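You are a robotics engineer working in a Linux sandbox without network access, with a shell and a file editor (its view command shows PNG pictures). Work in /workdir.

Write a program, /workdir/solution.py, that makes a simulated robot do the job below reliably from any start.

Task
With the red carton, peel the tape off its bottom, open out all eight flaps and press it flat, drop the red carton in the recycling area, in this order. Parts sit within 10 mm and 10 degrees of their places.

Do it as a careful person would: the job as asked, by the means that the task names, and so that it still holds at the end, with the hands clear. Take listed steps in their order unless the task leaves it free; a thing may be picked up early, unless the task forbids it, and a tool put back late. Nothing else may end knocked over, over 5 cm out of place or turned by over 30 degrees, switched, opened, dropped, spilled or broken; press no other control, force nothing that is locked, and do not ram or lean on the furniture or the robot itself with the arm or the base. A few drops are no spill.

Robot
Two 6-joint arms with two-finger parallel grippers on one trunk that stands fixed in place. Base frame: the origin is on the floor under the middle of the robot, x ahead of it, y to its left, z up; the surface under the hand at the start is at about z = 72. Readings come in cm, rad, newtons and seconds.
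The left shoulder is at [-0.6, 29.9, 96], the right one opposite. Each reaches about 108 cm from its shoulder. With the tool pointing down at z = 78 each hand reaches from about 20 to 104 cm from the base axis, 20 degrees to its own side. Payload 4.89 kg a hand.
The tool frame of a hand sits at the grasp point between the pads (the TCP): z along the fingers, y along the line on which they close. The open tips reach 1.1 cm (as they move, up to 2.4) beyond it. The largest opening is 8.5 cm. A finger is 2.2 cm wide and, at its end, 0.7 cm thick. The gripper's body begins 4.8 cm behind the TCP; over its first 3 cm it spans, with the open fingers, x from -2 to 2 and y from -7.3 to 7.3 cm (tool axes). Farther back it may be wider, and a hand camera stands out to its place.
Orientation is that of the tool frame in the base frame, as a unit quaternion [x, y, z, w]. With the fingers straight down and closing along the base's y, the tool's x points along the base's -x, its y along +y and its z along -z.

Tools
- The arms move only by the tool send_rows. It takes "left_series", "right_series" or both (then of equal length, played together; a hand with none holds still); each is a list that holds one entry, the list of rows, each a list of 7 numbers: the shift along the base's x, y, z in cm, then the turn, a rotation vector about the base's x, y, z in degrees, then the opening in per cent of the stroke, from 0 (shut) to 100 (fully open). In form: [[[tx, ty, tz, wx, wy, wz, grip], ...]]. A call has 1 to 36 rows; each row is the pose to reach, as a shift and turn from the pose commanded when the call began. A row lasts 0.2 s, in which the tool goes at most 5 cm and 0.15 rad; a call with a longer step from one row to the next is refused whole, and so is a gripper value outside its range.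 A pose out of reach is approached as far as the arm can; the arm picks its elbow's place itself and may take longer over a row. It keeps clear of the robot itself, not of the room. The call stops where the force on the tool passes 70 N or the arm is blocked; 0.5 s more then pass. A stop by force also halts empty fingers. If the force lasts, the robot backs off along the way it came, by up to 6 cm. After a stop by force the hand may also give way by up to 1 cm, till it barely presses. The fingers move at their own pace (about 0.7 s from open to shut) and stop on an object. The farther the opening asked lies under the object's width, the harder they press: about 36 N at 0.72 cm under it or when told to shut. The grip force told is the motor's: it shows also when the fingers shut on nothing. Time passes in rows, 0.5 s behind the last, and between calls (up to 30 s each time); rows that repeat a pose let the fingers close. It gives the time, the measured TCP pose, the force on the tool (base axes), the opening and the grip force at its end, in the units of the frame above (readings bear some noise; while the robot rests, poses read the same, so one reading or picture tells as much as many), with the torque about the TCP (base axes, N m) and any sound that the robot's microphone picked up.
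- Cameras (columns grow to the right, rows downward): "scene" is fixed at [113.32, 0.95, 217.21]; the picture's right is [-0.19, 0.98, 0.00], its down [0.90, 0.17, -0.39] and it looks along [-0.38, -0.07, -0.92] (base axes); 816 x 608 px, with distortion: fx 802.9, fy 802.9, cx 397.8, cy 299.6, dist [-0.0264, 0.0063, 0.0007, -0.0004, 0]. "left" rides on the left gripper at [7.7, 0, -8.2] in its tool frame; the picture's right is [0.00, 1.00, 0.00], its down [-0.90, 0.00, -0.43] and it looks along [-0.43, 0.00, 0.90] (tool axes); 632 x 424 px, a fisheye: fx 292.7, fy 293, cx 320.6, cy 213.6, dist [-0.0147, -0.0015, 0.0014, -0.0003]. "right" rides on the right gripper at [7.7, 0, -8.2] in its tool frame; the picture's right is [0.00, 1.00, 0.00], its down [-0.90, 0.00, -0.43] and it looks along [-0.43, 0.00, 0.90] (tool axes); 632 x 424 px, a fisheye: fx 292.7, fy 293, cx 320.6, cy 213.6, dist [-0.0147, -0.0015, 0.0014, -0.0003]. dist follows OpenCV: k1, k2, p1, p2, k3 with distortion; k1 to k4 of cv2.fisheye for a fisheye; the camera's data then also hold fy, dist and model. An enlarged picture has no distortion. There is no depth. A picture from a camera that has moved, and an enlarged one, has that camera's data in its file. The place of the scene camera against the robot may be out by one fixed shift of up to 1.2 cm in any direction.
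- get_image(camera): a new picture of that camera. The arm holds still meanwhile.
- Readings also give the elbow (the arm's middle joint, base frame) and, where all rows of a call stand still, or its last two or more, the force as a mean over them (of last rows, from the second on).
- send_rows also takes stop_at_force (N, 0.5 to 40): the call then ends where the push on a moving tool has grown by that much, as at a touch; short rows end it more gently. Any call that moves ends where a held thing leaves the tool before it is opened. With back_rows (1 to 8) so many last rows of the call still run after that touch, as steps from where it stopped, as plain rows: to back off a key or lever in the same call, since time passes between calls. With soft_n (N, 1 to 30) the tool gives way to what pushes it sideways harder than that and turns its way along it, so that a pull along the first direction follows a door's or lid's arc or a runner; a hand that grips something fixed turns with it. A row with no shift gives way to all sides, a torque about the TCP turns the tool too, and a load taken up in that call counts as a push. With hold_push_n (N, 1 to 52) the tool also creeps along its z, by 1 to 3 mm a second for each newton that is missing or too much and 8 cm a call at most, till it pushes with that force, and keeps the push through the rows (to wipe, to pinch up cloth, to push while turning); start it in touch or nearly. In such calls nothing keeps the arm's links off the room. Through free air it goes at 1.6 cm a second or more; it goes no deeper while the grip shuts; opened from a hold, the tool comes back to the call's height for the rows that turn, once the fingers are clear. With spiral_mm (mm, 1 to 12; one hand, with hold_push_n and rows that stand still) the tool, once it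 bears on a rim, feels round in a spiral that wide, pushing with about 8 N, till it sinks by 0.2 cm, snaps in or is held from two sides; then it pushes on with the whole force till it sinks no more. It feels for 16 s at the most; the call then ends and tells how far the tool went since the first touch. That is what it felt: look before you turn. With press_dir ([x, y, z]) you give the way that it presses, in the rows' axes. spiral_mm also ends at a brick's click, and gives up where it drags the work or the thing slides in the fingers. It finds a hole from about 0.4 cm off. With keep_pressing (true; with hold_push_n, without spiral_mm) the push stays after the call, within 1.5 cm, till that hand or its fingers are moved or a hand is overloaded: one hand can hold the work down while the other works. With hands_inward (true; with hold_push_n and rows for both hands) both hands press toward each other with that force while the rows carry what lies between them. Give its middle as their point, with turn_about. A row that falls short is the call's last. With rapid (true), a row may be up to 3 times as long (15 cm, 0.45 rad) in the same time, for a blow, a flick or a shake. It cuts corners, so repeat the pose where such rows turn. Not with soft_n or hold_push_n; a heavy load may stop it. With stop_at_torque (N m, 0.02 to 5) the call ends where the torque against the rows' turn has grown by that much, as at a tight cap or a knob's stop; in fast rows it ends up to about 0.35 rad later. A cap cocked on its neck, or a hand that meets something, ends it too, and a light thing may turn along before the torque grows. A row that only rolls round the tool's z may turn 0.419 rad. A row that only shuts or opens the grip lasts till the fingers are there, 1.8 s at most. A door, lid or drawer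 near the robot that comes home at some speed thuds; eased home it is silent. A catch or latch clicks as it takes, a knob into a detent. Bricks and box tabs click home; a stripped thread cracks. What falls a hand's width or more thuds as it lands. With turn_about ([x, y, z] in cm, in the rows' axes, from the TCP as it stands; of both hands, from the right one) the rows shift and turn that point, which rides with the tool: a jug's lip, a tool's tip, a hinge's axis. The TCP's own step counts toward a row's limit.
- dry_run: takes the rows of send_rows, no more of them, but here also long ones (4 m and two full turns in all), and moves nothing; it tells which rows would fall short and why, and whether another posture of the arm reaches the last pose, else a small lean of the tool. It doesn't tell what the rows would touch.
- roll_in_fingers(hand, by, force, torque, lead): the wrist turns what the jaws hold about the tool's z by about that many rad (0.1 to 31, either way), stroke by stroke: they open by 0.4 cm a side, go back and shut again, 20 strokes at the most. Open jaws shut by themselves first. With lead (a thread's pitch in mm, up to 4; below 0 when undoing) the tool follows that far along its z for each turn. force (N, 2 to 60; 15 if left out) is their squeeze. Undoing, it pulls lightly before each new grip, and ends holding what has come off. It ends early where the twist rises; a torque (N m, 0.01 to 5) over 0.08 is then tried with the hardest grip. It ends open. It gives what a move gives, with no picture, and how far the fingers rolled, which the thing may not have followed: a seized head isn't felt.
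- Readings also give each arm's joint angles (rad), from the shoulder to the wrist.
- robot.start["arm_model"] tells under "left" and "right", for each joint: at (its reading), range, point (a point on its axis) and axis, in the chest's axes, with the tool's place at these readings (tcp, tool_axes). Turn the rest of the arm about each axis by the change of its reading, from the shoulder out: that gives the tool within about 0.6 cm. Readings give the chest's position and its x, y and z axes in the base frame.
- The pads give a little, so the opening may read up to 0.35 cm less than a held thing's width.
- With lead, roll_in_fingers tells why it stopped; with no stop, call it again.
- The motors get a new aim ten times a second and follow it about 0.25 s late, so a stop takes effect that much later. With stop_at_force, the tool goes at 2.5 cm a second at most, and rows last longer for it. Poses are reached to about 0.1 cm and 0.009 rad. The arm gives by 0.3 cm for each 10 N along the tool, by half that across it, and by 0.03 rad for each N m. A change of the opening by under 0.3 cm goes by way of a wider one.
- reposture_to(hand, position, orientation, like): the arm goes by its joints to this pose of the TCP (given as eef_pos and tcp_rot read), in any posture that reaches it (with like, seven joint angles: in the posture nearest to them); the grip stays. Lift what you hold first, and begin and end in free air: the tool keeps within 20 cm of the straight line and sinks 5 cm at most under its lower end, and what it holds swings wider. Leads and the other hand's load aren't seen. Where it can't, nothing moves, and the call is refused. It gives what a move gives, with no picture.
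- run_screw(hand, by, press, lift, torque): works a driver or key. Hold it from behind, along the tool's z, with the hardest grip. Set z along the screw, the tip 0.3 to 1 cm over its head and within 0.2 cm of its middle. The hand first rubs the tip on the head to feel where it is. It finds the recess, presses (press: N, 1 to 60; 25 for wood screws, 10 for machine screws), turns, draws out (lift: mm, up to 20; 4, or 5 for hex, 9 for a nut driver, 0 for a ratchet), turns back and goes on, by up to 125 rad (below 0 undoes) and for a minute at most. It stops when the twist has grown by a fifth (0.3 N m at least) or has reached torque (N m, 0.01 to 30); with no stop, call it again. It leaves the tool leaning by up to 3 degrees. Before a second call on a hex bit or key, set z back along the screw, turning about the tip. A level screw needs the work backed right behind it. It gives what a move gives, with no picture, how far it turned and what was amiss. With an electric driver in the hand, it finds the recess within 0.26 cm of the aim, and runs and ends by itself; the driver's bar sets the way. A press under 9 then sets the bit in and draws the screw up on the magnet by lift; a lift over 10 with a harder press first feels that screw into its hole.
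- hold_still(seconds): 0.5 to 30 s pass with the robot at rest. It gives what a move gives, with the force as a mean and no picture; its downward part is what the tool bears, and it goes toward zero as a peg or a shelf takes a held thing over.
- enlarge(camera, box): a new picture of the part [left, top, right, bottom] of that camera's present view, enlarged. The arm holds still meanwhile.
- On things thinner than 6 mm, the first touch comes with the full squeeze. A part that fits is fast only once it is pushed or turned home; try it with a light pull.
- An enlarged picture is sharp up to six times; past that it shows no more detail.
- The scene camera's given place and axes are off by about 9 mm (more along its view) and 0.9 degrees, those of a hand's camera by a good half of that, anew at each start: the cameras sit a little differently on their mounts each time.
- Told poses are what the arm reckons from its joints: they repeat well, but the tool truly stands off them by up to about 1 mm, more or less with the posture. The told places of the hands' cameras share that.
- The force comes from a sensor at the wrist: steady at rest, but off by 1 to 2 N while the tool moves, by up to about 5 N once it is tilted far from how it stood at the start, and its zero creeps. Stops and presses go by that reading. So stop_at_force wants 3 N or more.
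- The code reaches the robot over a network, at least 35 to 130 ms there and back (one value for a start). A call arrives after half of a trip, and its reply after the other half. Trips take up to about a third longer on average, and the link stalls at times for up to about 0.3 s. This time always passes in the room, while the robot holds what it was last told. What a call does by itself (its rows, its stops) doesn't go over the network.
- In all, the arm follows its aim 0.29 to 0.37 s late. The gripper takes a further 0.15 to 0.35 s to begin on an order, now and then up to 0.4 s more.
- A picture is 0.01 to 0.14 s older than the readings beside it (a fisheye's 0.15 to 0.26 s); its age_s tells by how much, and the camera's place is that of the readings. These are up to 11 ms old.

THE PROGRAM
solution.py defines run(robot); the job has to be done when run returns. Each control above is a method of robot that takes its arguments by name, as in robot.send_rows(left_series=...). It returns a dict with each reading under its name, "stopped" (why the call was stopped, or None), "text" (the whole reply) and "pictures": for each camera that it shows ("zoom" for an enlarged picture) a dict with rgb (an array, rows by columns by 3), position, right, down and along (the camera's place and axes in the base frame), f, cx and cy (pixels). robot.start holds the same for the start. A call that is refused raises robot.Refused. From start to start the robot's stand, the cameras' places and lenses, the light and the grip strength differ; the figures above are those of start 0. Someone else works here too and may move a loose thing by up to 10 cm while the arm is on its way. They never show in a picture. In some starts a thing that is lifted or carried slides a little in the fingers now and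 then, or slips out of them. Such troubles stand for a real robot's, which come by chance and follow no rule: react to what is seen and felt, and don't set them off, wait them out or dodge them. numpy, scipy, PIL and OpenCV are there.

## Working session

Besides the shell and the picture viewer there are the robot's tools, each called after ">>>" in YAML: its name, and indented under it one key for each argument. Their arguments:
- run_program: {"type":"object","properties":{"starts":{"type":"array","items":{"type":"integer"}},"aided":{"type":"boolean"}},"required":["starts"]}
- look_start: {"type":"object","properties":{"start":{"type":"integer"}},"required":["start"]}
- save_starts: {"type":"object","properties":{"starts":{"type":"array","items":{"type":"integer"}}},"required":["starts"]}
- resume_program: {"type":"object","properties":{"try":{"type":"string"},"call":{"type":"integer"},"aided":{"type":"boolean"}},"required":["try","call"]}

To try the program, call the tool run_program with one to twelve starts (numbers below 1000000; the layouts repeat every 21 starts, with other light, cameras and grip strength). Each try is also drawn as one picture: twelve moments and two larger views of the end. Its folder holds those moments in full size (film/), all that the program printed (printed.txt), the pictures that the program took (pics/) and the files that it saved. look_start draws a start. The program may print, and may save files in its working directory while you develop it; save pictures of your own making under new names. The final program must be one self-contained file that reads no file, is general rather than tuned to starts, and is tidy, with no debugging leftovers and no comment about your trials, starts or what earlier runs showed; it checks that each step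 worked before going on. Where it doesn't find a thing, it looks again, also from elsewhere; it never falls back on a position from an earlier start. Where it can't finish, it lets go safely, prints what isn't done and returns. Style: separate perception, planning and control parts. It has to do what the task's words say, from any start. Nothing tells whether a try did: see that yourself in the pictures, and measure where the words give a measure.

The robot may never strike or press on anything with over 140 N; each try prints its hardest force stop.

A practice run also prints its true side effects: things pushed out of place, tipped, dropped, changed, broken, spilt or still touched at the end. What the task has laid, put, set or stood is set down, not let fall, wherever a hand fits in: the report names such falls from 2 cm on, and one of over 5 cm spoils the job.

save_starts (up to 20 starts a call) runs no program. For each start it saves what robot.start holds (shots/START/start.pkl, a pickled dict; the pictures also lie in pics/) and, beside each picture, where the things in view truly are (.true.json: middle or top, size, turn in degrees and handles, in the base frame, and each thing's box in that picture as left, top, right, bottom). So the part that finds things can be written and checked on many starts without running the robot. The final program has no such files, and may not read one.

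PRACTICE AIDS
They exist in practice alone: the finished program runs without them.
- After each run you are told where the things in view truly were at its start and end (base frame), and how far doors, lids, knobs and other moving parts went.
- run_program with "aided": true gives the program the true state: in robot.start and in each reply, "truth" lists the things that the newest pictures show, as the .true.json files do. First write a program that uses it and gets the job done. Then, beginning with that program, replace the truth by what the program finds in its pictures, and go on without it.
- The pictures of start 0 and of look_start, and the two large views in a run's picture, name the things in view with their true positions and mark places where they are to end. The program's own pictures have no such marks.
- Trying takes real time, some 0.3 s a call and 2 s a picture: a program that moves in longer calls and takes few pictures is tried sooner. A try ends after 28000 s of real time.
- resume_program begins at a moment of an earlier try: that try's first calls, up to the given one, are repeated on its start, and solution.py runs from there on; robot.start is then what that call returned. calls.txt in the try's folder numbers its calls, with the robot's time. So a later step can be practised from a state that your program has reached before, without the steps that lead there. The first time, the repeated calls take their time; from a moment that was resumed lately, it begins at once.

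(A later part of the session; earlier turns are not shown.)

View /workdir/v/m.jpg

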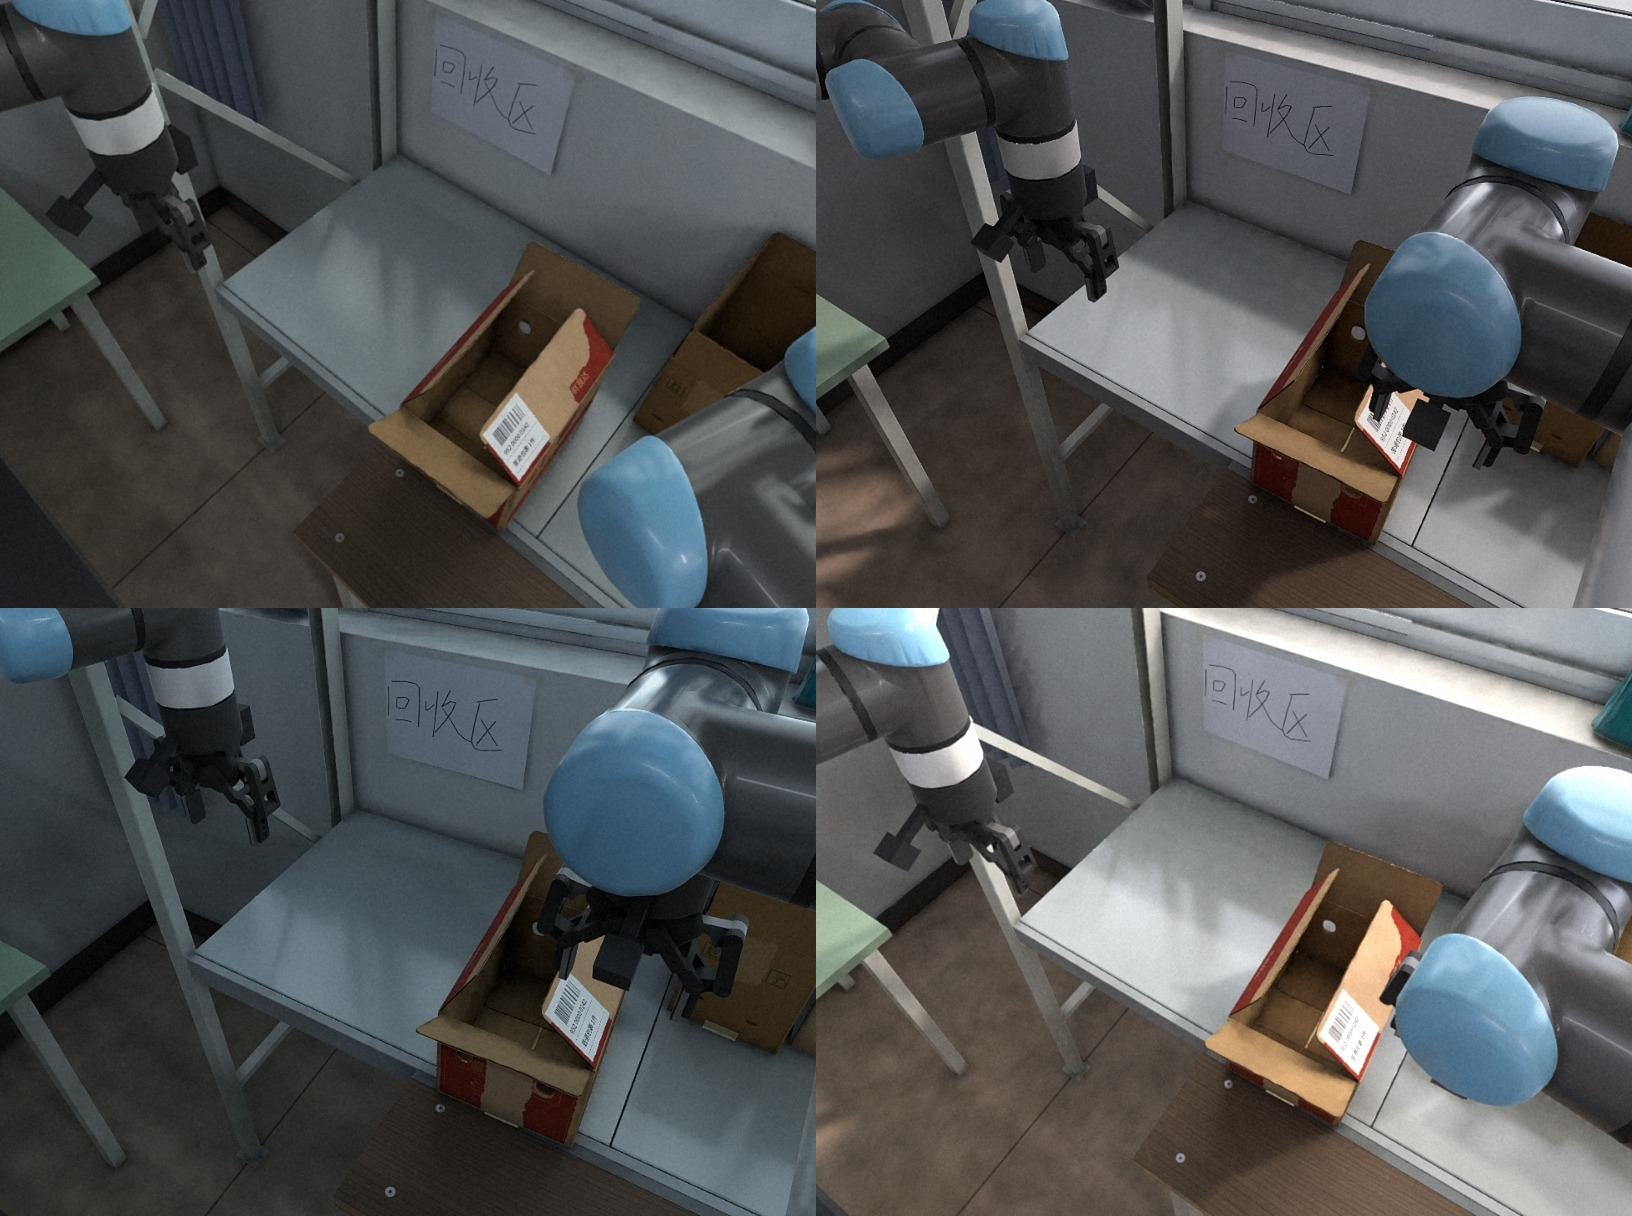

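```bash
mkdir -p /workdir/dev && cd /workdir/dev && cat > lib0.py <<'E'
import numpy as np, pickle
from scipy.spatial.transform import Rotation as Rot, Slerp
np.set_printoptions(precision=2, suppress=True, linewidth=200)
A=lambda *v: np.array(v,float)
def unit(v):
    v=np.asarray(v,float); return v/np.linalg.norm(v)
def frame(z,x=None,y=None):
    z=unit(z)
    if x is not None:
        x=unit(np.asarray(x,float)-np.dot(x,z)*z); y=np.cross(z,x)
    else:
        y=unit(np.asarray(y,float)-np.dot(y,z)*z); x=np.cross(y,z)
    return np.column_stack([x,y,z])
def rot(ax,deg): return Rot.from_rotvec(unit(ax)*np.radians(deg)).as_matrix()
DOWN=frame([0,0,-1],x=[-1,0,0])
class Bot:
    def __init__(s,robot):
        s.r=robot; s.last=robot.start; s.p={}; s.R={}; s.g={}; s.truth={}
        s.n=0
        for h in ('left','right'):
            s.sync(h); s.g[h]=min(100,max(0,s.last[h+'_gripper_width']/8.5*100))
            if s.last[h+'_grip_force']>5: s.g[h]=0
        s.note(s.last)
    def sync(s,h):
        s.p[h]=np.array(s.last[h+'_eef_pos'],float); s.R[h]=Rot.from_quat(s.last[h+'_tcp_rot']).as_matrix()
    def note(s,rep):
        t=rep.get('truth')
        if t:
            if isinstance(t,dict): t=t.get('things',t)
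            for x in t: s.truth[x['name']]=x
    def pos(s,h): return np.array(s.last[h+'_eef_pos'],float)
    def F(s,h): return np.array(s.last[h+'_contact_force'],float)
    def rows(s,paths,**kw):
        n=max(len(v) for v in paths.values())
        i=0
        while i<n:
            args={}
            for h,v in paths.items():
                v=v+[v[-1]]*(n-len(v))
                rows=[]
                for p,R,g in v[i:i+36]:
                    rows.append([*map(float,p-s.p[h]),*map(float,np.degrees(Rot.from_matrix(R@s.R[h].T).as_rotvec())),float(g)])
                args[h+'_series']=[rows]
            rep=s.r.send_rows(**args,**kw); s.last=rep; s.note(rep); s.n+=1
            for h,v in paths.items():
                v=v+[v[-1]]*(n-len(v))
                s.p[h],s.R[h],s.g[h]=v[min(i+36,n)-1]
            if rep['stopped']:
                print('STOPPED',rep['stopped'])
                for h in paths: s.sync(h)
                return rep
            i+=36
        return rep
    def path(s,h,way,v=4.0,w=7.5):
        p0,R0,g0=s.p[h],s.R[h],s.g[h]; out=[]
        for p,R,g in way:
            p=p0 if p is None else np.array(p,float); R=R0 if R is None else R; g=g0 if g is None else g
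            rv=Rot.from_matrix(R@R0.T).as_rotvec()
            n=int(max(1,np.ceil(np.linalg.norm(p-p0)/v-1e-6),np.ceil(np.degrees(np.linalg.norm(rv))/w-1e-6)))
            for k in range(1,n+1):
                out.append((p0+(p-p0)*k/n,Rot.from_rotvec(rv*k/n).as_matrix()@R0,g))
            p0,R0,g0=p,R,g
        return out
    def go(s,h,p=None,R=None,g=None,v=4.0,w=7.5,**kw):
        return s.rows({h:s.path(h,[(p,R,g)],v,w)},**kw)
    def way(s,h,way,v=4.0,w=7.5,**kw):
        return s.rows({h:s.path(h,way,v,w)},**kw)
    def grip(s,h,g): return s.rows({h:[(s.p[h],s.R[h],g)]})
    def pic(s,c):
        rep=s.r.get_image(camera=c); s.note(rep); s.n+=1; return rep
    def zoom(s,c,box):
        rep=s.r.enlarge(camera=c,box=box); s.note(rep); s.n+=1; return rep
    def show(s,tag=''):
        l=s.last
        print('[%d] %s t=%.1f'%(s.n,tag,l['time']),*['%s p%s F%s M%s w%.2f gf%.0f'%(h[0].upper(),A(*l[h+'_eef_pos']),A(*l[h+'_contact_force']),A(*l[h+'_moment']),l[h+'_gripper_width'],l[h+'_grip_force']) for h in ('left','right')])
def tr(rep,full=False):
    t=rep.get('truth') or []
    if isinstance(t,dict): t=t.get('things',t)
    o=[]
    for x in t:
        if x['name'].startswith('red'):
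            if full: print('   ',{k:v for k,v in x.items() if k!='box'})
            elif 'now' in x: o.append('%s=%.0f'%(x['name'][11:].replace(' flap','').replace(' ','_'),x['now']))
            else: o.append('%s c%s yaw%s tilt%s'%(x['name'],x.get('centre'),x.get('yaw'),x.get('tilt')))
    if o: print('    ',' '.join(sorted(o)))
E
cat > e1.py <<'E'
def run(robot):
    b=Bot(robot)
    print(robot.start.keys()); print(robot.start['truth'])
    r=b.go('right',[35,-30,112]); print(r['text']); print(r.keys(), r['pictures'].keys())
    Rr=rot([0,1,0],-45)@DOWN
    r=b.go('right',[35,-22,100],Rr); b.show()
    r=b.go('right',[42,-22,85],Rr); b.show()
    r=b.pic('right'); print(r['text']); tr(r,True)
    r=b.zoom('right',[220,100,420,300]); print({k:v for k,v in r['pictures']['zoom'].items() if k!='rgb'},r['pictures']['zoom']['rgb'].shape); tr(r,True)
    r=b.go('right',[45,-30,80],rot([0,0,1],30)@Rr); b.show()
    r=b.pic('right'); tr(r,True)
    r=b.go('right',[35,-30,100],Rr); b.show()
    r=b.go('right',[45,-45,115],DOWN); b.show()
    r=b.go('left',[72,-18,112],DOWN); b.show()
    r=b.pic('left'); tr(r,True)
    r=b.go('left',[65,15,105],rot([0,0,1],-90)@rot([0,1,0],-20)@DOWN); b.show()
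    r=b.pic('left'); tr(r,True)
    r=b.pic('scene'); tr(r,True)
E
cat lib0.py e1.py > ../solution.py
```

```text
(no output)
```

>>> run_program:
  starts: [0]
  aided: true

```text
start 0: the program ran to its end; ended at 16 s after 14 calls; force stops 0; side effects: none; picture: runs/004_start0/film.png
truly, at the start (base frame, cm): red carton middle [59.0, -21.0, 80.8], turned -87.0 degrees; recycling area top [88.5, 12.0, 72.0], turned -90.0 degrees; red carton top right flap middle [72.5, -26.3, 92.4], turned to 51.2 degrees (shut 90.0, open 0.0); red carton top front flap middle [55.2, -21.2, 91.9], turned to -53.3 degrees (shut 90.0, open 0.0); green-marked carton top front flap middle [88.3, -43.9, 95.6], turned to -1.0 degrees (shut 90.0, open 0.0); red carton top left flap middle [71.9, -12.9, 93.7], turned to 27.4 degrees (shut 90.0, open 0.0); red carton side panel middle [72.7, -30.0, 80.8], turned to -0.0 degrees (shut 0.0, open 88.0); foil-lined carton top front flap middle [88.4, -60.5, 90.6], turned to -35.0 degrees (shut 90.0, open 0.0); green-marked carton middle [88.3, -43.9, 82.2], turned -93.0 degrees
truly, at the end (base frame, cm): red carton middle [59.0, -21.0, 80.8], turned -87.0 degrees; recycling area top [88.5, 12.0, 72.0], turned -90.0 degrees; red carton top front flap middle [55.2, -21.2, 91.9], turned to -53.3 degrees (shut 90.0, open 0.0); red carton top right flap middle [72.5, -26.3, 92.4], turned to 51.2 degrees (shut 90.0, open 0.0); red carton side panel middle [72.7, -30.0, 80.8], turned to -0.0 degrees (shut 0.0, open 88.0); red carton top left flap middle [71.9, -12.9, 93.7], turned to 27.4 degrees (shut 90.0, open 0.0); red carton tape length middle [60.7, -20.9, 72.0], turned to -0.1 degrees (shut 0.0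, open 165.0); red carton bottom front flap middle [63.8, -20.8, 72.5], turned to 89.9 degrees (shut 90.0, open 0.0); red carton bottom right flap middle [72.5, -25.2, 72.2], turned to 90.2 degrees (shut 90.0, open 0.0); green-marked carton top front flap middle [88.3, -43.9, 95.6], turned to -1.0 degrees (shut 90.0, open 0.0); red carton tape length middle [72.2, -20.4, 72.0], turned to 0.4 degrees (shut 0.0, open 165.0); red carton far side panel middle [71.8, -10.7, 80.8], turned to 0.0 degrees (shut 0.0, open 88.0); green-marked carton middle [88.3, -43.9, 82.2], turned -93.0 degrees; red carton bottom left flap middle [72.0, -15.5, 72.2], turned to 90.2 degrees (shut 90.0, open 0.0); red carton top back flap middle [87.8, -19.6, 93.3], turned to -28.7 degrees (shut 90.0, open 0.0); red carton end panel middle [85.5, -19.7, 80.7], turned to 0.0 degrees (shut 0.0, open 88.0)
truly, parts that move: red carton top right flap turns from 90 (shut) to 0 (open) degrees: 51.2 at the start, 51.2 to 51.2 on the way, 51.2 at the end; red carton top front flap turns from 90 (shut) to 0 (open) degrees: -53.3 at the start, -53.3 to -53.3 on the way, -53.3 at the end; green-marked carton top front flap turns from 90 (shut) to 0 (open) degrees: -1 at the start, -1 to -1 on the way, -1 at the end; red carton top left flap turns from 90 (shut) to 0 (open) degrees: 27.4 at the start, 27.4 to 27.4 on the way, 27.4 at the end; red carton side panel turns from 0 (shut) to 88 (open) degrees: -0 at the start, -0 to -0 on the way, -0 at the end; foil-lined carton top front flap turns from 90 (shut) to 0 (open) degrees: -35 at the start, -35 to -35 on the way, -35 at the end; red carton bottom front flap turns from 90 (shut) to 0 (open) degrees: 89.9 at the start, 89.9 to 89.9 on the way, 89.9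 at the end; red carton far side panel turns from 0 (shut) to 88 (open) degrees: 0 at the start, 0 to 0 on the way, 0 at the end
  {'name': 'red carton top front flap', 'centre': [55.2, -21.2, 91.9], 'handles': [[52.3, -21.3, 94.1]], 'moves': 'turns', 'axis': [-0.05, 1.0, 0.0], 'pivot': [59.0, -21.0, 89.1], 'now': -53.3, 'shut_open': [90.0, 0.0]}
    {'name': 'red carton top right flap', 'centre': [72.5, -26.3, 92.4], 'handles': [[72.4, -23.5, 94.7]], 'moves': 'turns', 'axis': [-1.0, -0.05, 0.0], 'pivot': [72.7, -30.0, 89.4], 'now': 51.2, 'shut_open': [90.0, 0.0]}
    {'name': 'red carton side panel', 'centre': [72.7, -30.0, 80.8], 'handles': [[72.7, -30.0, 87.4]], 'moves': 'turns', 'axis': [0.0, 0.0, 1.0], 'pivot': [59.6, -30.5, 80.7], 'now': -0.0, 'shut_open': [0.0, 88.0]}
    {'name': 'red carton top left flap', 'centre': [71.9, -12.9, 93.7], 'handles': [[71.9, -14.6, 96.8]], 'moves': 'turns', 'axis': [1.0, 0.05, 0.0], 'pivot': [71.8, -10.7, 89.4], 'now': 27.4, 'shut_open': [90.0, 0.0]}
    {'name': 'red carton tape length', 'centre': [60.7, -20.9, 72.0], 'moves': 'turns', 'axis': [0.05, -1.0, 0.0], 'pivot': [62.7, -20.8, 72.0], 'now': -0.1, 'shut_open': [0.0, 165.0]}
    {'name': 'red carton bottom front flap', 'centre': [63.8, -20.8, 72.5], 'handles': [[67.3, -20.6, 72.5]], 'moves': 'turns', 'axis': [0.05, -1.0, 0.0], 'pivot': [59.0, -21.0, 72.5], 'now': 89.9, 'shut_open': [90.0, 0.0]}
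    {'name': 'red carton bottom right flap', 'centre': [72.5, -25.2, 72.2], 'handles': [[72.3, -21.7, 72.2]], 'moves': 'turns', 'axis': [1.0, 0.05, 0.0], 'pivot': [72.7, -30.0, 72.2], 'now': 90.2, 'shut_open': [90.0, 0.0]}
    {'name': 'red carton tape length', 'centre': [72.2, -20.4, 72.0], 'moves': 'turns', 'axis': [0.05, -1.0, 0.0], 'pivot': [74.2, -20.3, 72.0], 'now': 0.4, 'shut_open': [0.0, 165.0]}
    {'name': 'red carton far side panel', 'centre': [71.8, -10.7, 80.8], 'moves': 'turns', 'axis': [0.0, 0.0, 1.0], 'pivot': [58.7, -11.5, 80.7], 'now': 0.0, 'shut_open': [0.0, 88.0]}
    {'name': 'red carton bottom left flap', 'centre': [72.0, -15.5, 72.2], 'handles': [[72.2, -19.1, 72.2]], 'moves': 'turns', 'axis': [-1.0, -0.05, 0.0], 'pivot': [71.8, -10.7, 72.2], 'now': 90.2, 'shut_open': [90.0, 0.0]}
    {'name': 'red carton top back flap', 'centre': [87.8, -19.6, 93.3], 'handles': [[89.5, -19.6, 96.4]], 'moves': 'turns', 'axis': [0.05, -1.0, 0.0], 'pivot': [85.5, -19.7, 89.1], 'now': -28.7, 'shut_open': [90.0, 0.0]}
    {'name': 'red carton end panel', 'centre': [85.5, -19.7, 80.7], 'moves': 'turns', 'axis': [0.0, 0.0, 1.0], 'pivot': [85.8, -29.2, 80.7], 'now': 0.0, 'shut_open': [0.0, 88.0]}
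```

```bash
cd /workdir/runs/004_start0; ls . pics film; cat calls.txt; cut -c1-400 printed.txt | head -70
```

```text
.:
calls.txt
film
film.png
pics
printed.txt
solution.py

film:
00_0s.png
01_0s.png
02_6s.png
03_6s.png
04_6s.png
05_13s.png
06_13s.png
07_16s.png
08_16s.png
09_16s.png
10_16s.png
11_16s.png

pics:
000_left.json
000_left.png
000_right.json
000_right.png
000_scene.json
000_scene.png
005_right.json
005_right.png
006_zoom.json
006_zoom.png
008_right.json
008_right.png
013_left.json
013_left.png
015_left.json
015_left.png
016_scene.json
016_scene.png
1 2.3 s send_rows
2 4.2 s send_rows
3 5.9 s send_rows
4 6.0 s get_image
5 6.1 s enlarge
6 7.2 s send_rows
7 7.3 s get_image
8 8.2 s send_rows
9 10.2 s send_rows
10 12.5 s send_rows
11 12.6 s get_image
12 16.0 s send_rows
13 16.1 s get_image
14 16.2 s get_image
dict_keys(['stopped', 'text', 'time', 'left_eef_pos', 'left_tcp_rot', 'left_contact_force', 'left_moment', 'left_gripper_width', 'left_grip_force', 'left_joint angles', 'left_elbow', 'right_eef_pos', 'right_tcp_rot', 'right_contact_force', 'right_moment', 'right_gripper_width', 'right_grip_force', 'right_joint angles', 'right_elbow', 'chest position', 'chest axes', 'truth', 'pictures', 'arm_model'
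[{'name': 'red carton', 'centre': [59.0, -21.0, 80.8], 'size': [19.0, 0.3, 16.5], 'yaw': -87.0, 'tilt': 0, 'foot_top_z': [72.5, 89.1]}, {'name': 'recycling area', 'top': [88.5, 12.0, 72.0], 'size': [52.0, 50.0], 'yaw': -90.0}, {'name': 'red carton top right flap', 'centre': [72.5, -26.3, 92.4], 'handles': [[72.4, -23.5, 94.7]], 'moves': 'turns', 'axis': [-1.0, -0.05, 0.0], 'pivot': [72.7, -30.0, 8
time: 2.3
left_eef_pos: [47.25, 4.2, 117.58]
left_tcp_rot: [0.0, 1.0, 0.0, 0.0]
left_contact_force: [-0.2, 0.6, 0.2]
left_moment: [-0.08, -0.02, 0.02]
left_gripper_width: 8.53
left_grip_force: 0.1
left_joint angles: [0.499, 0.124, 0.0, 1.354, 1.478, 1.571, 0.499]
left_elbow: [10.29, 38.9, 138.19]
right_eef_pos: [34.92, -29.99, 111.95]
right_tcp_rot: [0.0, 1.0, -0.001, 0.001]
right_contact_force: [-0.1, 0.1, -0.3]
right_moment: [0.0, -0.02, 0.0]
right_gripper_width: 8.53
right_grip_force: 0.1
right_joint angles: [-0.047, -0.511, 0.0, 2.004, 1.494, 1.573, -0.047]
right_elbow: [-14.68, -40.31, 133.06]
right joints allow a turn about the tool's z of: [2.967, -2.967]
chest position: [-0.02, 0.01, 95.99]
chest axes: [[1.0, 0.0, 0.0001], [0.0, 1.0, 0.0], [-0.0001, 0.0, 1.0]]
dict_keys(['stopped', 'text', 'time', 'left_eef_pos', 'left_tcp_rot', 'left_contact_force', 'left_moment', 'left_gripper_width', 'left_grip_force', 'left_joint angles', 'left_elbow', 'right_eef_pos', 'right_tcp_rot', 'right_contact_force', 'right_moment', 'right_gripper_width', 'right_grip_force', 'right_joint angles', 'right_elbow', "right joints allow a turn about the tool's z of", 'chest positi
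[2]  t=4.2 L p[ 47.26   4.18 117.58] F[-0.2  0.   0.3] M[-0.01 -0.03  0.  ] w8.53 gf0 R p[ 34.96 -21.97 100.02] F[-0.8 -0.8 -1. ] M[ 0.07 -0.17  0.11] w8.53 gf0
[3]  t=5.9 L p[ 47.27   4.21 117.58] F[-0.6  0.9  0.5] M[-0.13 -0.09  0.  ] w8.53 gf0 R p[ 41.98 -21.99  85.01] F[-1.1  0.1 -1. ] M[-0.01 -0.18  0.03] w8.53 gf0
taken
    {'name': 'red carton', 'centre': [59.0, -21.0, 80.8], 'size': [19.0, 0.3, 16.5], 'yaw': -87.0, 'tilt': 0, 'foot_top_z': [72.5, 89.1]}
    {'name': 'red carton top front flap', 'centre': [55.2, -21.2, 91.9], 'handles': [[52.3, -21.3, 94.1]], 'moves': 'turns', 'axis': [-0.05, 1.0, 0.0], 'pivot': [59.0, -21.0, 89.1], 'now': -53.3, 'shut_open': [90.0, 0.0]}
    {'name': 'red carton tape length', 'centre': [60.7, -20.9, 72.0], 'moves': 'turns', 'axis': [0.05, -1.0, 0.0], 'pivot': [62.7, -20.8, 72.0], 'now': -0.1, 'shut_open': [0.0, 165.0]}
    {'name': 'red carton bottom front flap', 'centre': [63.8, -20.8, 72.5], 'handles': [[67.3, -20.6, 72.5]], 'moves': 'turns', 'axis': [0.05, -1.0, 0.0], 'pivot': [59.0, -21.0, 72.5], 'now': 89.9, 'shut_open': [90.0, 0.0]}
    {'name': 'red carton top right flap', 'centre': [72.5, -26.3, 92.4], 'handles': [[72.4, -23.5, 94.7]], 'moves': 'turns', 'axis': [-1.0, -0.05, 0.0], 'pivot': [72.7, -30.0, 89.4], 'now': 51.2, 'shut_open': [90.0, 0.0]}
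    {'name': 'red carton side panel', 'centre': [72.7, -30.0, 80.8], 'handles': [[72.7, -30.0, 87.4]], 'moves': 'turns', 'axis': [0.0, 0.0, 1.0], 'pivot': [59.6, -30.5, 80.7], 'now': -0.0, 'shut_open': [0.0, 88.0]}
    {'name': 'red carton far side panel', 'centre': [71.8, -10.7, 80.8], 'moves': 'turns', 'axis': [0.0, 0.0, 1.0], 'pivot': [58.7, -11.5, 80.7], 'now': 0.0, 'shut_open': [0.0, 88.0]}
    {'name': 'red carton top left flap', 'centre': [71.9, -12.9, 93.7], 'handles': [[71.9, -14.6, 96.8]], 'moves': 'turns', 'axis': [1.0, 0.05, 0.0], 'pivot': [71.8, -10.7, 89.4], 'now': 27.4, 'shut_open': [90.0, 0.0]}
    {'name': 'red carton tape length', 'centre': [72.2, -20.4, 72.0], 'moves': 'turns', 'axis': [0.05, -1.0, 0.0], 'pivot': [74.2, -20.3, 72.0], 'now': 0.4, 'shut_open': [0.0, 165.0]}
    {'name': 'red carton bottom right flap', 'centre': [72.5, -25.2, 72.2], 'handles': [[72.3, -21.7, 72.2]], 'moves': 'turns', 'axis': [1.0, 0.05, 0.0], 'pivot': [72.7, -30.0, 72.2], 'now': 90.2, 'shut_open': [90.0, 0.0]}
    {'name': 'red carton bottom left flap', 'centre': [72.0, -15.5, 72.2], 'handles': [[72.2, -19.1, 72.2]], 'moves': 'turns', 'axis': [-1.0, -0.05, 0.0], 'pivot': [71.8, -10.7, 72.2], 'now': 90.2, 'shut_open': [90.0, 0.0]}
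    {'name': 'red carton bottom back flap', 'centre': [80.7, -20.0, 72.5], 'handles': [[77.1, -20.1, 72.5]], 'moves': 'turns', 'axis': [-0.05, 1.0, 0.0], 'pivot': [85.5, -19.8, 72.5], 'now': 89.9, 'shut_open': [90.0, 0.0]}
    {'name': 'red carton end panel', 'centre': [85.5, -19.7, 80.7], 'moves': 'turns', 'axis': [0.0, 0.0, 1.0], 'pivot': [85.8, -29.2, 80.7], 'now': 0.0, 'shut_open': [0.0, 88.0]}
    {'name': 'red carton tape length', 'centre': [85.7, -19.7, 74.3], 'moves': 'turns', 'axis': [0.05, -1.0, 0.0], 'pivot': [85.7, -19.7, 76.5], 'now': 24.0, 'shut_open': [0.0, 165.0]}
{'position': array([ 30.94, -22.05,  85.38]), 'right': array([0., 1., 0.]), 'down': array([ 0.34, -0.  ,  0.94]), 'along': array([ 0.94, -0.  , -0.34]), 'f': 836.5, 'cx': 317.9, 'cy': 362.2, 'age_s': 0.224} (632, 632, 3)
    {'name': 'red carton', 'centre': [59.0, -21.0, 80.8], 'size': [19.0, 0.3, 16.5], 'yaw': -87.0, 'tilt': 0, 'foot_top_z': [72.5, 89.1]}
    {'name': 'red carton top front flap', 'centre': [55.2, -21.2, 91.9], 'handles': [[52.3, -21.3, 94.1]], 'moves': 'turns', 'axis': [-0.05, 1.0, 0.0], 'pivot': [59.0, -21.0, 89.1], 'now': -53.3, 'shut_open': [90.0, 0.0]}
    {'name': 'red carton tape length', 'centre': [60.7, -20.9, 72.0], 'moves': 'turns', 'axis': [0.05, -1.0, 0.0], 'pivot': [62.7, -20.8, 72.0], 'now': -0.1, 'shut_open': [0.0, 165.0]}
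    {'name': 'red carton bottom front flap', 'centre': [63.8, -20.8, 72.5], 'handles': [[67.3, -20.6, 72.5]], 'moves': 'turns', 'axis': [0.05, -1.0, 0.0], 'pivot': [59.0, -21.0, 72.5], 'now': 89.9, 'shut_open': [90.0, 0.0]}
    {'name': 'red carton top right flap', 'centre': [72.5, -26.3, 92.4], 'handles': [[72.4, -23.5, 94.7]], 'moves': 'turns', 'axis': [-1.0, -0.05, 0.0], 'pivot': [72.7, -30.0, 89.4], 'now': 51.2, 'shut_open': [90.0, 0.0]}
    {'name': 'red carton side panel', 'centre': [72.7, -30.0, 80.8], 'handles': [[72.7, -30.0, 87.4]], 'moves': 'turns', 'axis': [0.0, 0.0, 1.0], 'pivot': [59.6, -30.5, 80.7], 'now': -0.0, 'shut_open': [0.0, 88.0]}
    {'name': 'red carton far side panel', 'centre': [71.8, -10.7, 80.8], 'moves': 'turns', 'axis': [0.0, 0.0, 1.0], 'pivot': [58.7, -11.5, 80.7], 'now': 0.0, 'shut_open': [0.0, 88.0]}
    {'name': 'red carton top left flap', 'centre': [71.9, -12.9, 93.7], 'handles': [[71.9, -14.6, 96.8]], 'moves': 'turns', 'axis': [1.0, 0.05, 0.0], 'pivot': [71.8, -10.7, 89.4], 'now': 27.4, 'shut_open': [90.0, 0.0]}
    {'name': 'red carton tape length', 'centre': [72.2, -20.4, 72.0], 'moves': 'turns', 'axis': [0.05, -1.0, 0.0], 'pivot': [74.2, -20.3, 72.0], 'now': 0.4, 'shut_open': [0.0, 165.0]}
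    {'name': 'red carton bottom right flap', 'centre': [72.5, -25.2, 72.2], 'handles': [[72.3, -21.7, 72.2]], 'moves': 'turns', 'axis': [1.0, 0.05, 0.0], 'pivot': [72.7, -30.0, 72.2], 'now': 90.2, 'shut_open': [90.0, 0.0]}
    {'name': 'red carton bottom left flap', 'centre': [72.0, -15.5, 72.2], 'handles': [[72.2, -19.1, 72.2]], 'moves': 'turns', 'axis': [-1.0, -0.05, 0.0], 'pivot': [71.8, -10.7, 72.2], 'now': 90.2, 'shut_open': [90.0, 0.0]}
    {'name': 'red carton bottom back flap', 'centre': [80.7, -20.0, 72.5], 'handles': [[77.1, -20.1, 72.5]], 'moves': 'turns', 'axis': [-0.05, 1.0, 0.0], 'pivot': [85.5, -19.8, 72.5], 'now': 89.9, 'shut_open': [90.0, 0.0]}
    {'name': 'red carton end panel', 'centre': [85.5, -19.7, 80.7], 'moves': 'turns', 'axis': [0.0, 0.0, 1.0], 'pivot': [85.8, -29.2, 80.7], 'now': 0.0, 'shut_open': [0.0, 88.0]}
[6]  t=7.2 L p[ 47.26   4.21 117.58] F[-1.   0.5  0.4] M[-0.08 -0.16  0.01] w8.53 gf0 R p[ 42.73 -23.94  83.82] F[-0.9 -0.4 -1.4] M[ 0.07 -0.21  0.04] w8.53 gf0
    {'name': 'red carton', 'centre': [59.0, -21.0, 80.8], 'size': [19.0, 0.3, 16.5], 'yaw': -87.0, 'tilt': 0, 'foot_top_z': [72.5, 89.1]}
    {'name': 'red carton top front flap', 'centre': [55.2, -21.2, 91.9], 'handles': [[52.3, -21.3, 94.1]], 'moves': 'turns', 'axis': [-0.05, 1.0, 0.0], 'pivot': [59.0, -21.0, 89.1], 'now': -53.3, 'shut_open': [90.0, 0.0]}
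    {'name': 'red carton tape length', 'centre': [60.7, -20.9, 72.0], 'moves': 'turns', 'axis': [0.05, -1.0, 0.0], 'pivot': [62.7, -20.8, 72.0], 'now': -0.1, 'shut_open': [0.0, 165.0]}
    {'name': 'red carton bottom front flap', 'centre': [63.8, -20.8, 72.5], 'handles': [[67.3, -20.6, 72.5]], 'moves': 'turns', 'axis': [0.05, -1.0, 0.0], 'pivot': [59.0, -21.0, 72.5], 'now': 89.9, 'shut_open': [90.0, 0.0]}
    {'name': 'red carton side panel', 'centre': [72.7, -30.0, 80.8], 'handles': [[72.7, -30.0, 87.4]], 'moves': 'turns', 'axis': [0.0, 0.0, 1.0], 'pivot': [59.6, -30.5, 80.7], 'now': -0.0, 'shut_open': [0.0, 88.0]}
    {'name': 'red carton top right flap', 'centre': [72.5, -26.3, 92.4], 'handles': [[72.4, -23.5, 94.7]], 'moves': 'turns', 'axis': [-1.0, -0.05, 0.0], 'pivot': [72.7, -30.0, 89.4], 'now': 51.2, 'shut_open': [90.0, 0.0]}
    {'name': 'red carton bottom right flap', 'centre': [72.5, -25.2, 72.2], 'handles': [[72.3, -21.7, 72.2]], 'moves': 'turns', 'axis': [1.0, 0.05, 0.0], 'pivot': [72.7, -30.0, 72.2], 'now': 90.2, 'shut_open': [90.0, 0.0]}
    {'name': 'red carton tape length', 'centre': [72.2, -20.4, 72.0], 'moves': 'turns', 'axis': [0.05, -1.0, 0.0], 'pivot': [74.2, -20.3, 72.0], 'now': 0.4, 'shut_open': [0.0, 165.0]}
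    {'name': 'red carton far side panel', 'centre': [71.8, -10.7, 80.8], 'moves': 'turns', 'axis': [0.0, 0.0, 1.0], 'pivot': [58.7, -11.5, 80.7], 'now': 0.0, 'shut_open': [0.0, 88.0]}
    {'name': 'red carton bottom left flap', 'centre': [72.0, -15.5, 72.2], 'handles': [[72.2, -19.1, 72.2]], 'moves': 'turns', 'axis': [-1.0, -0.05, 0.0], 'pivot': [71.8, -10.7, 72.2], 'now': 90.2, 'shut_open': [90.0, 0.0]}
    {'name': 'red carton top left flap', 'centre': [71.9, -12.9, 93.7], 'handles': [[71.9, -14.6, 96.8]], 'moves': 'turns', 'axis': [1.0, 0.05, 0.0], 'pivot': [71.8, -10.7, 89.4], 'now': 27.4, 'shut_open': [90.0, 0.0]}
    {'name': 'red carton bottom back flap', 'centre': [80.7, -20.0, 72.5], 'handles': [[77.1, -20.1, 72.5]], 'moves': 'turns', 'axis': [-0.05, 1.0, 0.0], 'pivot': [85.5, -19.8, 72.5], 'now': 89.9, 'shut_open': [90.0, 0.0]}
    {'name': 'red carton end panel', 'centre': [85.5, -19.7, 80.7], 'moves': 'turns', 'axis': [0.0, 0.0, 1.0], 'pivot': [85.8, -29.2, 80.7], 'now': 0.0, 'shut_open': [0.0, 88.0]}
    {'name': 'red carton tape length', 'centre': [85.7, -19.7, 74.3], 'moves': 'turns', 'axis': [0.05, -1.0, 0.0], 'pivot': [85.7, -19.7, 76.5], 'now': 24.0, 'shut_open': [0.0, 165.0]}
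[8]  t=8.2 L p[ 47.26   4.2  117.58] F[-0.3  0.6  0.5] M[-0.09 -0.05  0.02] w8.53 gf0 R p[ 42.73 -23.92  83.8 ] F[-1.3 -0.2 -1.3] M[ 0.07 -0.23  0.02] w8.53 gf0
```

View /workdir/runs/004_start0/film.png

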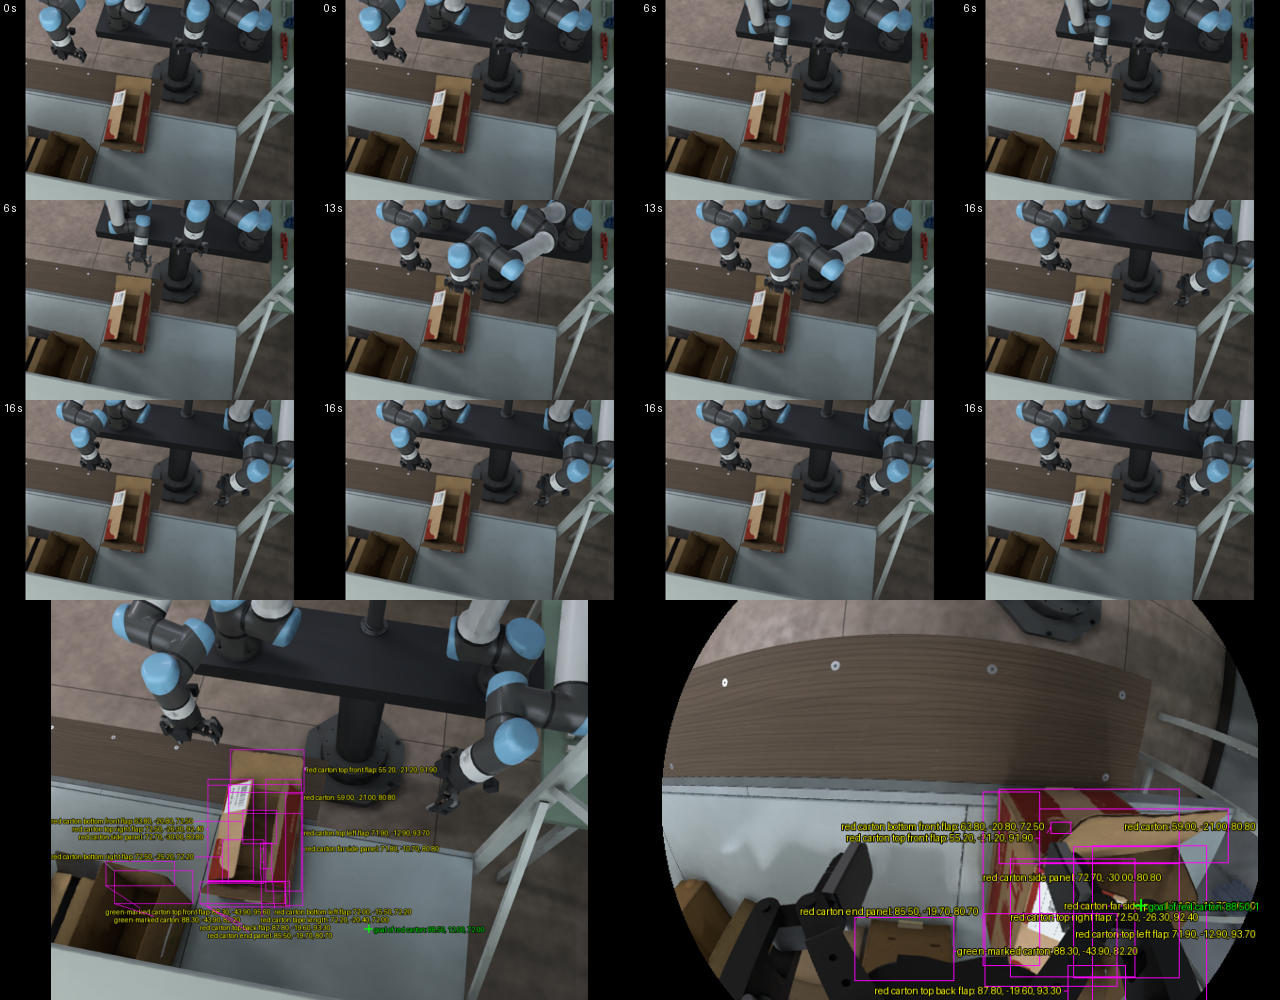

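```bash
cd /workdir/dev; cat > mont.py <<'E'
import sys,glob
from PIL import Image, ImageDraw
def mont(files,out='/workdir/v/m.jpg',cols=2,scale=1.0):
    ims=[Image.open(f).convert('RGB') for f in files]
    ims=[i.resize((int(i.width*scale),int(i.height*scale)),Image.LANCZOS) for i in ims]
    w=max(i.width for i in ims); h=max(i.height for i in ims)
    rows=(len(ims)+cols-1)//cols
    M=Image.new('RGB',(w*cols,h*rows))
    for k,(i,f) in enumerate(zip(ims,files)):
        M.paste(i,(w*(k%cols),h*(k//cols))); ImageDraw.Draw(M).text((w*(k%cols)+3,h*(k//cols)+3),f.split('/')[-1],fill=(255,255,0))
    M.save(out,quality=88)
if __name__=='__main__':
    mont(sys.argv[3:],cols=int(sys.argv[1]),scale=float(sys.argv[2]))
E
cd ../runs/004_start0/pics; python3 /workdir/dev/mont.py 2 1 005_right.png 006_zoom.png 013_left.png 015_left.png
```

```text
(no output)
```

View /workdir/v/m.jpg

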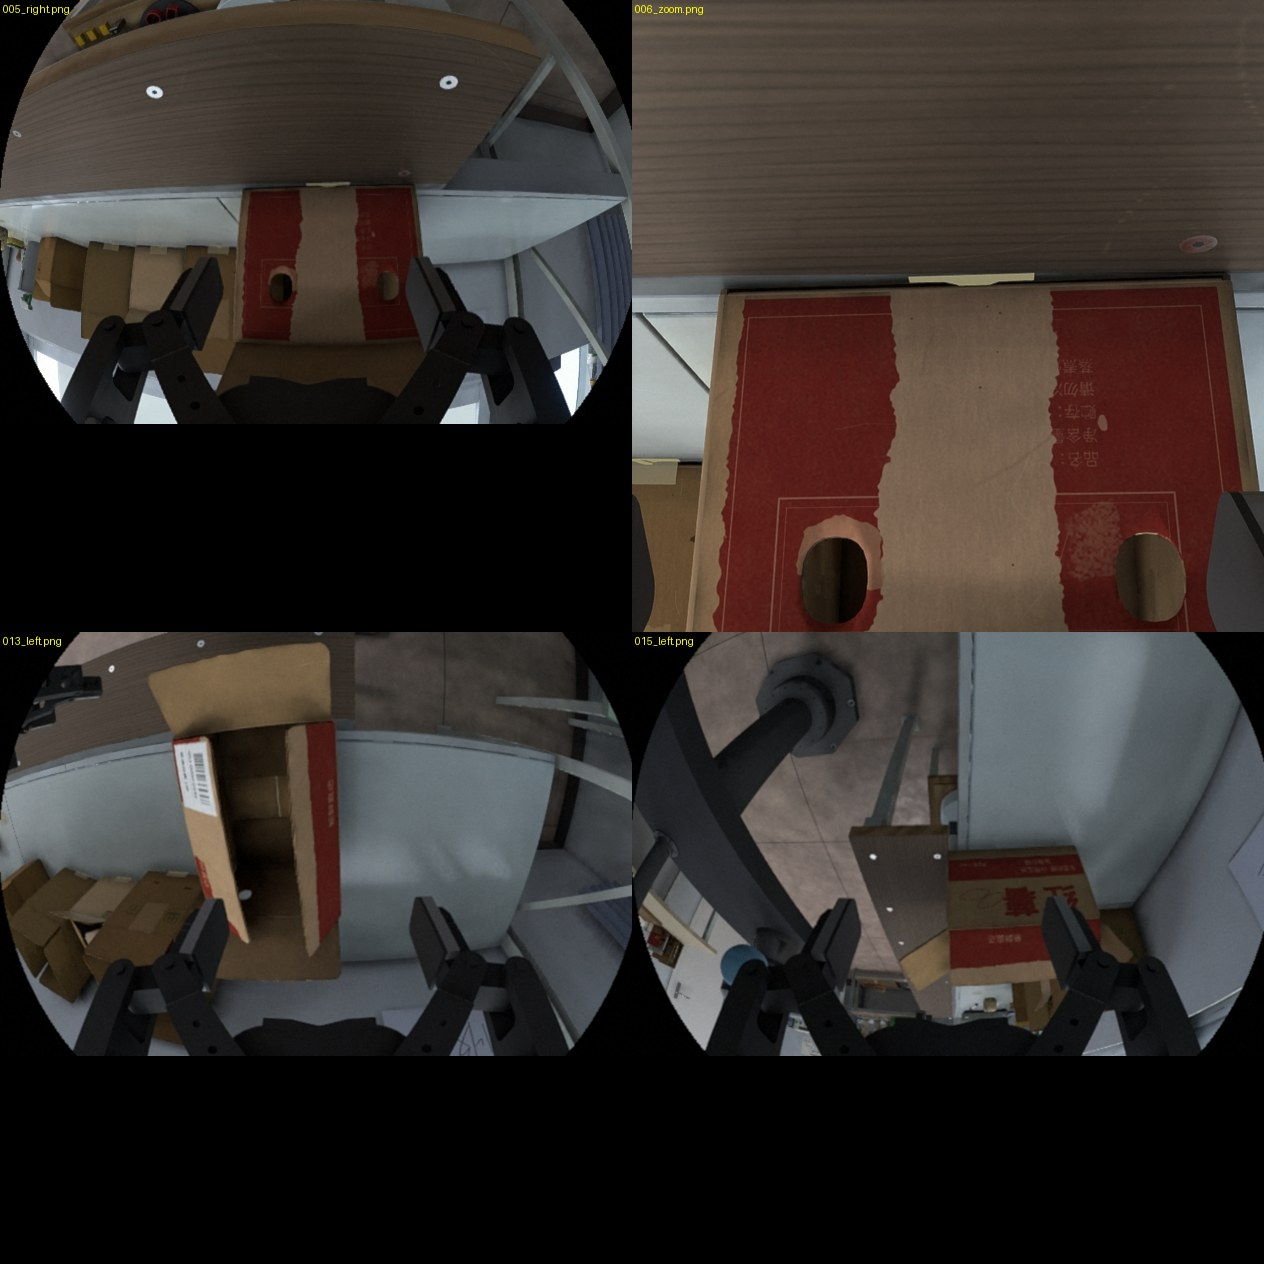

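```bash
cd /workdir/dev && cat > e2.py <<'E'
def run(robot):
    b=Bot(robot)
    r=b.zoom('scene',[340,370,460,470]); tr(r,True)
    Rr=rot([0,0,1],-135)@rot([0,1,0],-15)@DOWN
    r=b.go('left',[70,20,110],rot([0,0,1],-90)@DOWN); b.show()
    r=b.go('left',[90,10,95],Rr); b.show(); print(r['text'])
    r=b.go('left',[90,3,82],Rr); b.show(); print(r['text'])
    r=b.pic('left'); tr(r,True)
    r=b.zoom('left',[220,60,420,260]); 
    r=b.go('left',[86,6,78],rot([0,0,1],-90)@rot([0,1,0],-30)@DOWN); b.show(); print(r['text'])
    r=b.pic('left');
    r=b.zoom('left',[220,100,420,300]); 
    r=b.go('left',[86,6,100]); b.show()
E
cat lib0.py e2.py > ../solution.py
```

```text
(no output)
```

>>> run_program:
  starts: [1]
  aided: true

```text
start 1: the program ran to its end; ended at 11 s after 10 calls; force stops 0; side effects: none; picture: runs/005_start1/film.png
truly, at the start (base frame, cm): red carton middle [54.0, -11.0, 80.8], turned -87.0 degrees; recycling area top [83.5, 22.0, 72.0], turned -90.0 degrees; red carton top front flap middle [50.2, -11.2, 91.9], turned to -53.3 degrees (shut 90.0, open 0.0); red carton top right flap middle [67.5, -16.3, 92.4], turned to 51.2 degrees (shut 90.0, open 0.0); red carton top left flap middle [66.9, -2.9, 93.7], turned to 27.4 degrees (shut 90.0, open 0.0); red carton side panel middle [67.7, -20.0, 80.8], turned to -0.0 degrees (shut 0.0, open 88.0); green-marked carton top front flap middle [83.2, -33.9, 95.6], turned to -1.0 degrees (shut 90.0, open 0.0); red carton top back flap middle [82.8, -9.7, 93.3], turned to -28.7 degrees (shut 90.0, open 0.0); red carton far side panel middle [66.8, -0.7, 80.8], turned to 0.0 degrees (shut 0.0, open 88.0)
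truly, at the end (base frame, cm): red carton middle [54.0, -11.0, 80.8], turned -87.0 degrees; recycling area top [83.5, 22.0, 72.0], turned -90.0 degrees; red carton top back flap middle [82.8, -9.7, 93.3], turned to -28.7 degrees (shut 90.0, open 0.0); red carton top left flap middle [66.9, -2.9, 93.7], turned to 27.4 degrees (shut 90.0, open 0.0); red carton top front flap middle [50.2, -11.2, 91.9], turned to -53.3 degrees (shut 90.0, open 0.0); red carton end panel middle [80.5, -9.7, 80.7], turned to 0.0 degrees (shut 0.0, open 88.0); red carton far side panel middle [66.8, -0.7, 80.8], turned to 0.0 degrees (shut 0.0, open 88.0); red carton top right flap middle [67.5, -16.3, 92.4], turned to 51.2 degrees (shut 90.0, open 0.0); red carton tape middle [81.1, -9.7, 77.6], turned -90.0 degrees; red carton tape length middle [80.7, -9.8, 74.3], turned to 24.0 degrees (shut 0.0, open 165.0); red carton bottom back flap middle [75.7, -10.0, 72.5], turned to 89.9 degrees (shut 90.0, open 0.0); red carton bottom left flap middle [67.0, -5.5, 72.2], turned to 90.2 degrees (shut 90.0, open 0.0); green-marked carton top left flap middle [96.3, -27.1, 96.0], turned to 3.0 degrees (shut 90.0, open 0.0); red carton side panel middle [67.7, -20.0, 80.8], turned to -0.0 degrees (shut 0.0, open 88.0); green-marked carton top front flap middle [83.2, -33.9, 95.6], turned to -1.0 degrees (shut 90.0, open 0.0); green-marked carton far side panel middle [96.3, -26.9, 82.2], turned to 0.0 degrees (shut 0.0, open 88.0)
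truly, parts that move: red carton top front flap turns from 90 (shut) to 0 (open) degrees: -53.3 at the start, -53.3 to -53.3 on the way, -53.3 at the end; red carton top right flap turns from 90 (shut) to 0 (open) degrees: 51.2 at the start, 51.2 to 51.2 on the way, 51.2 at the end; red carton top left flap turns from 90 (shut) to 0 (open) degrees: 27.4 at the start, 27.4 to 27.4 on the way, 27.4 at the end; red carton side panel turns from 0 (shut) to 88 (open) degrees: -0 at the start, -0 to -0 on the way, -0 at the end; green-marked carton top front flap turns from 90 (shut) to 0 (open) degrees: -1 at the start, -1 to -1 on the way, -1 at the end; red carton top back flap turns from 90 (shut) to 0 (open) degrees: -28.7 at the start, -28.7 to -28.7 on the way, -28.7 at the end; red carton far side panel turns from 0 (shut) to 88 (open) degrees: 0 at the start, 0 to 0 on the way, 0 at the end; red carton end panel turns from 0 (shut) to 88 (open) degrees: 0 at the start, 0 to 0 on the way, 0 at the end
is': [-0.05, 1.0, 0.0], 'pivot': [80.5, -9.8, 72.5], 'now': 89.9, 'shut_open': [90.0, 0.0]}
    {'name': 'red carton top left flap', 'centre': [66.9, -2.9, 93.7], 'handles': [[66.9, -4.6, 96.8]], 'moves': 'turns', 'axis': [1.0, 0.05, 0.0], 'pivot': [66.8, -0.7, 89.4], 'now': 27.4, 'shut_open': [90.0, 0.0]}
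    {'name': 'red carton bottom left flap', 'centre': [67.0, -5.5, 72.2], 'handles': [[67.2, -9.1, 72.2]], 'moves': 'turns', 'axis': [-1.0, -0.05, 0.0], 'pivot': [66.8, -0.8, 72.2], 'now': 90.2, 'shut_open': [90.0, 0.0]}
    {'name': 'red carton top front flap', 'centre': [50.2, -11.2, 91.9], 'handles': [[47.3, -11.3, 94.1]], 'moves': 'turns', 'axis': [-0.05, 1.0, 0.0], 'pivot': [54.0, -11.0, 89.1], 'now': -53.3, 'shut_open': [90.0, 0.0]}
    {'name': 'red carton top right flap', 'centre': [67.5, -16.3, 92.4], 'handles': [[67.4, -13.5, 94.7]], 'moves': 'turns', 'axis': [-1.0, -0.05, 0.0], 'pivot': [67.7, -20.0, 89.4], 'now': 51.2, 'shut_open': [90.0, 0.0]}
    {'name': 'red carton side panel', 'centre': [67.7, -20.0, 80.8], 'handles': [[67.7, -20.0, 87.4]], 'moves': 'turns', 'axis': [0.0, 0.0, 1.0], 'pivot': [54.6, -20.5, 80.7], 'now': -0.0, 'shut_open': [0.0, 88.0]}
    {'name': 'red carton bottom front flap', 'centre': [58.8, -10.8, 72.5], 'handles': [[62.3, -10.6, 72.5]], 'moves': 'turns', 'axis': [0.05, -1.0, 0.0], 'pivot': [54.0, -11.0, 72.5], 'now': 89.9, 'shut_open': [90.0, 0.0]}
[7]  t=9.2 L p[82.92  7.52 80.16] F[ 0.  -0.6 -0.2] M[ 0.07 -0.03  0.  ] w8.51 gf0 R p[ 51.2  -22.72 116.7 ] F[ 0.6 -0.1  0. ] M[ 0.04  0.09 -0.01] w8.51 gf0
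time: 9.2
left_eef_pos: [82.92, 7.52, 80.16]
left_tcp_rot: [0.646, 0.725, -0.172, 0.166]
left_contact_force: [0.0, -0.6, -0.2]
left_moment: [0.07, -0.03, 0.0]
left_gripper_width: 8.51
left_grip_force: 0.2
left_joint angles: [0.127, 0.962, 0.0, 1.131, 2.18, 1.096, -1.306]
left_elbow: [40.5, 36.9, 120.32]
right_eef_pos: [51.2, -22.72, 116.7]
right_tcp_rot: [0.0, 1.0, 0.0, 0.0]
right_contact_force: [0.6, -0.1, 0.0]
right_moment: [0.04, 0.09, -0.01]
right_gripper_width: 8.51
right_grip_force: 0.0
right_joint angles: [0.126, -0.044, 0.0, 1.552, 1.508, 1.571, 0.127]
right_elbow: [4.11, -41.5, 138.49]
left joints allow a turn about the tool's z of: [1.745, -4.363]
chest position: [0.0, 0.0, 96.0]
chest axes: [[1.0, 0.0001, 0.0], [-0.0001, 1.0, 0.0], [0.0, 0.0, 1.0]]
[10]  t=11.2 L p[ 82.93   7.54 102.04] F[ 0.  -0.6 -0.8] M[ 0.02 -0.02  0.01] w8.51 gf0 R p[ 51.21 -22.73 116.7 ] F[0.5 0.9 0. ] M[-0.1   0.07 -0.02] w8.51 gf0
```

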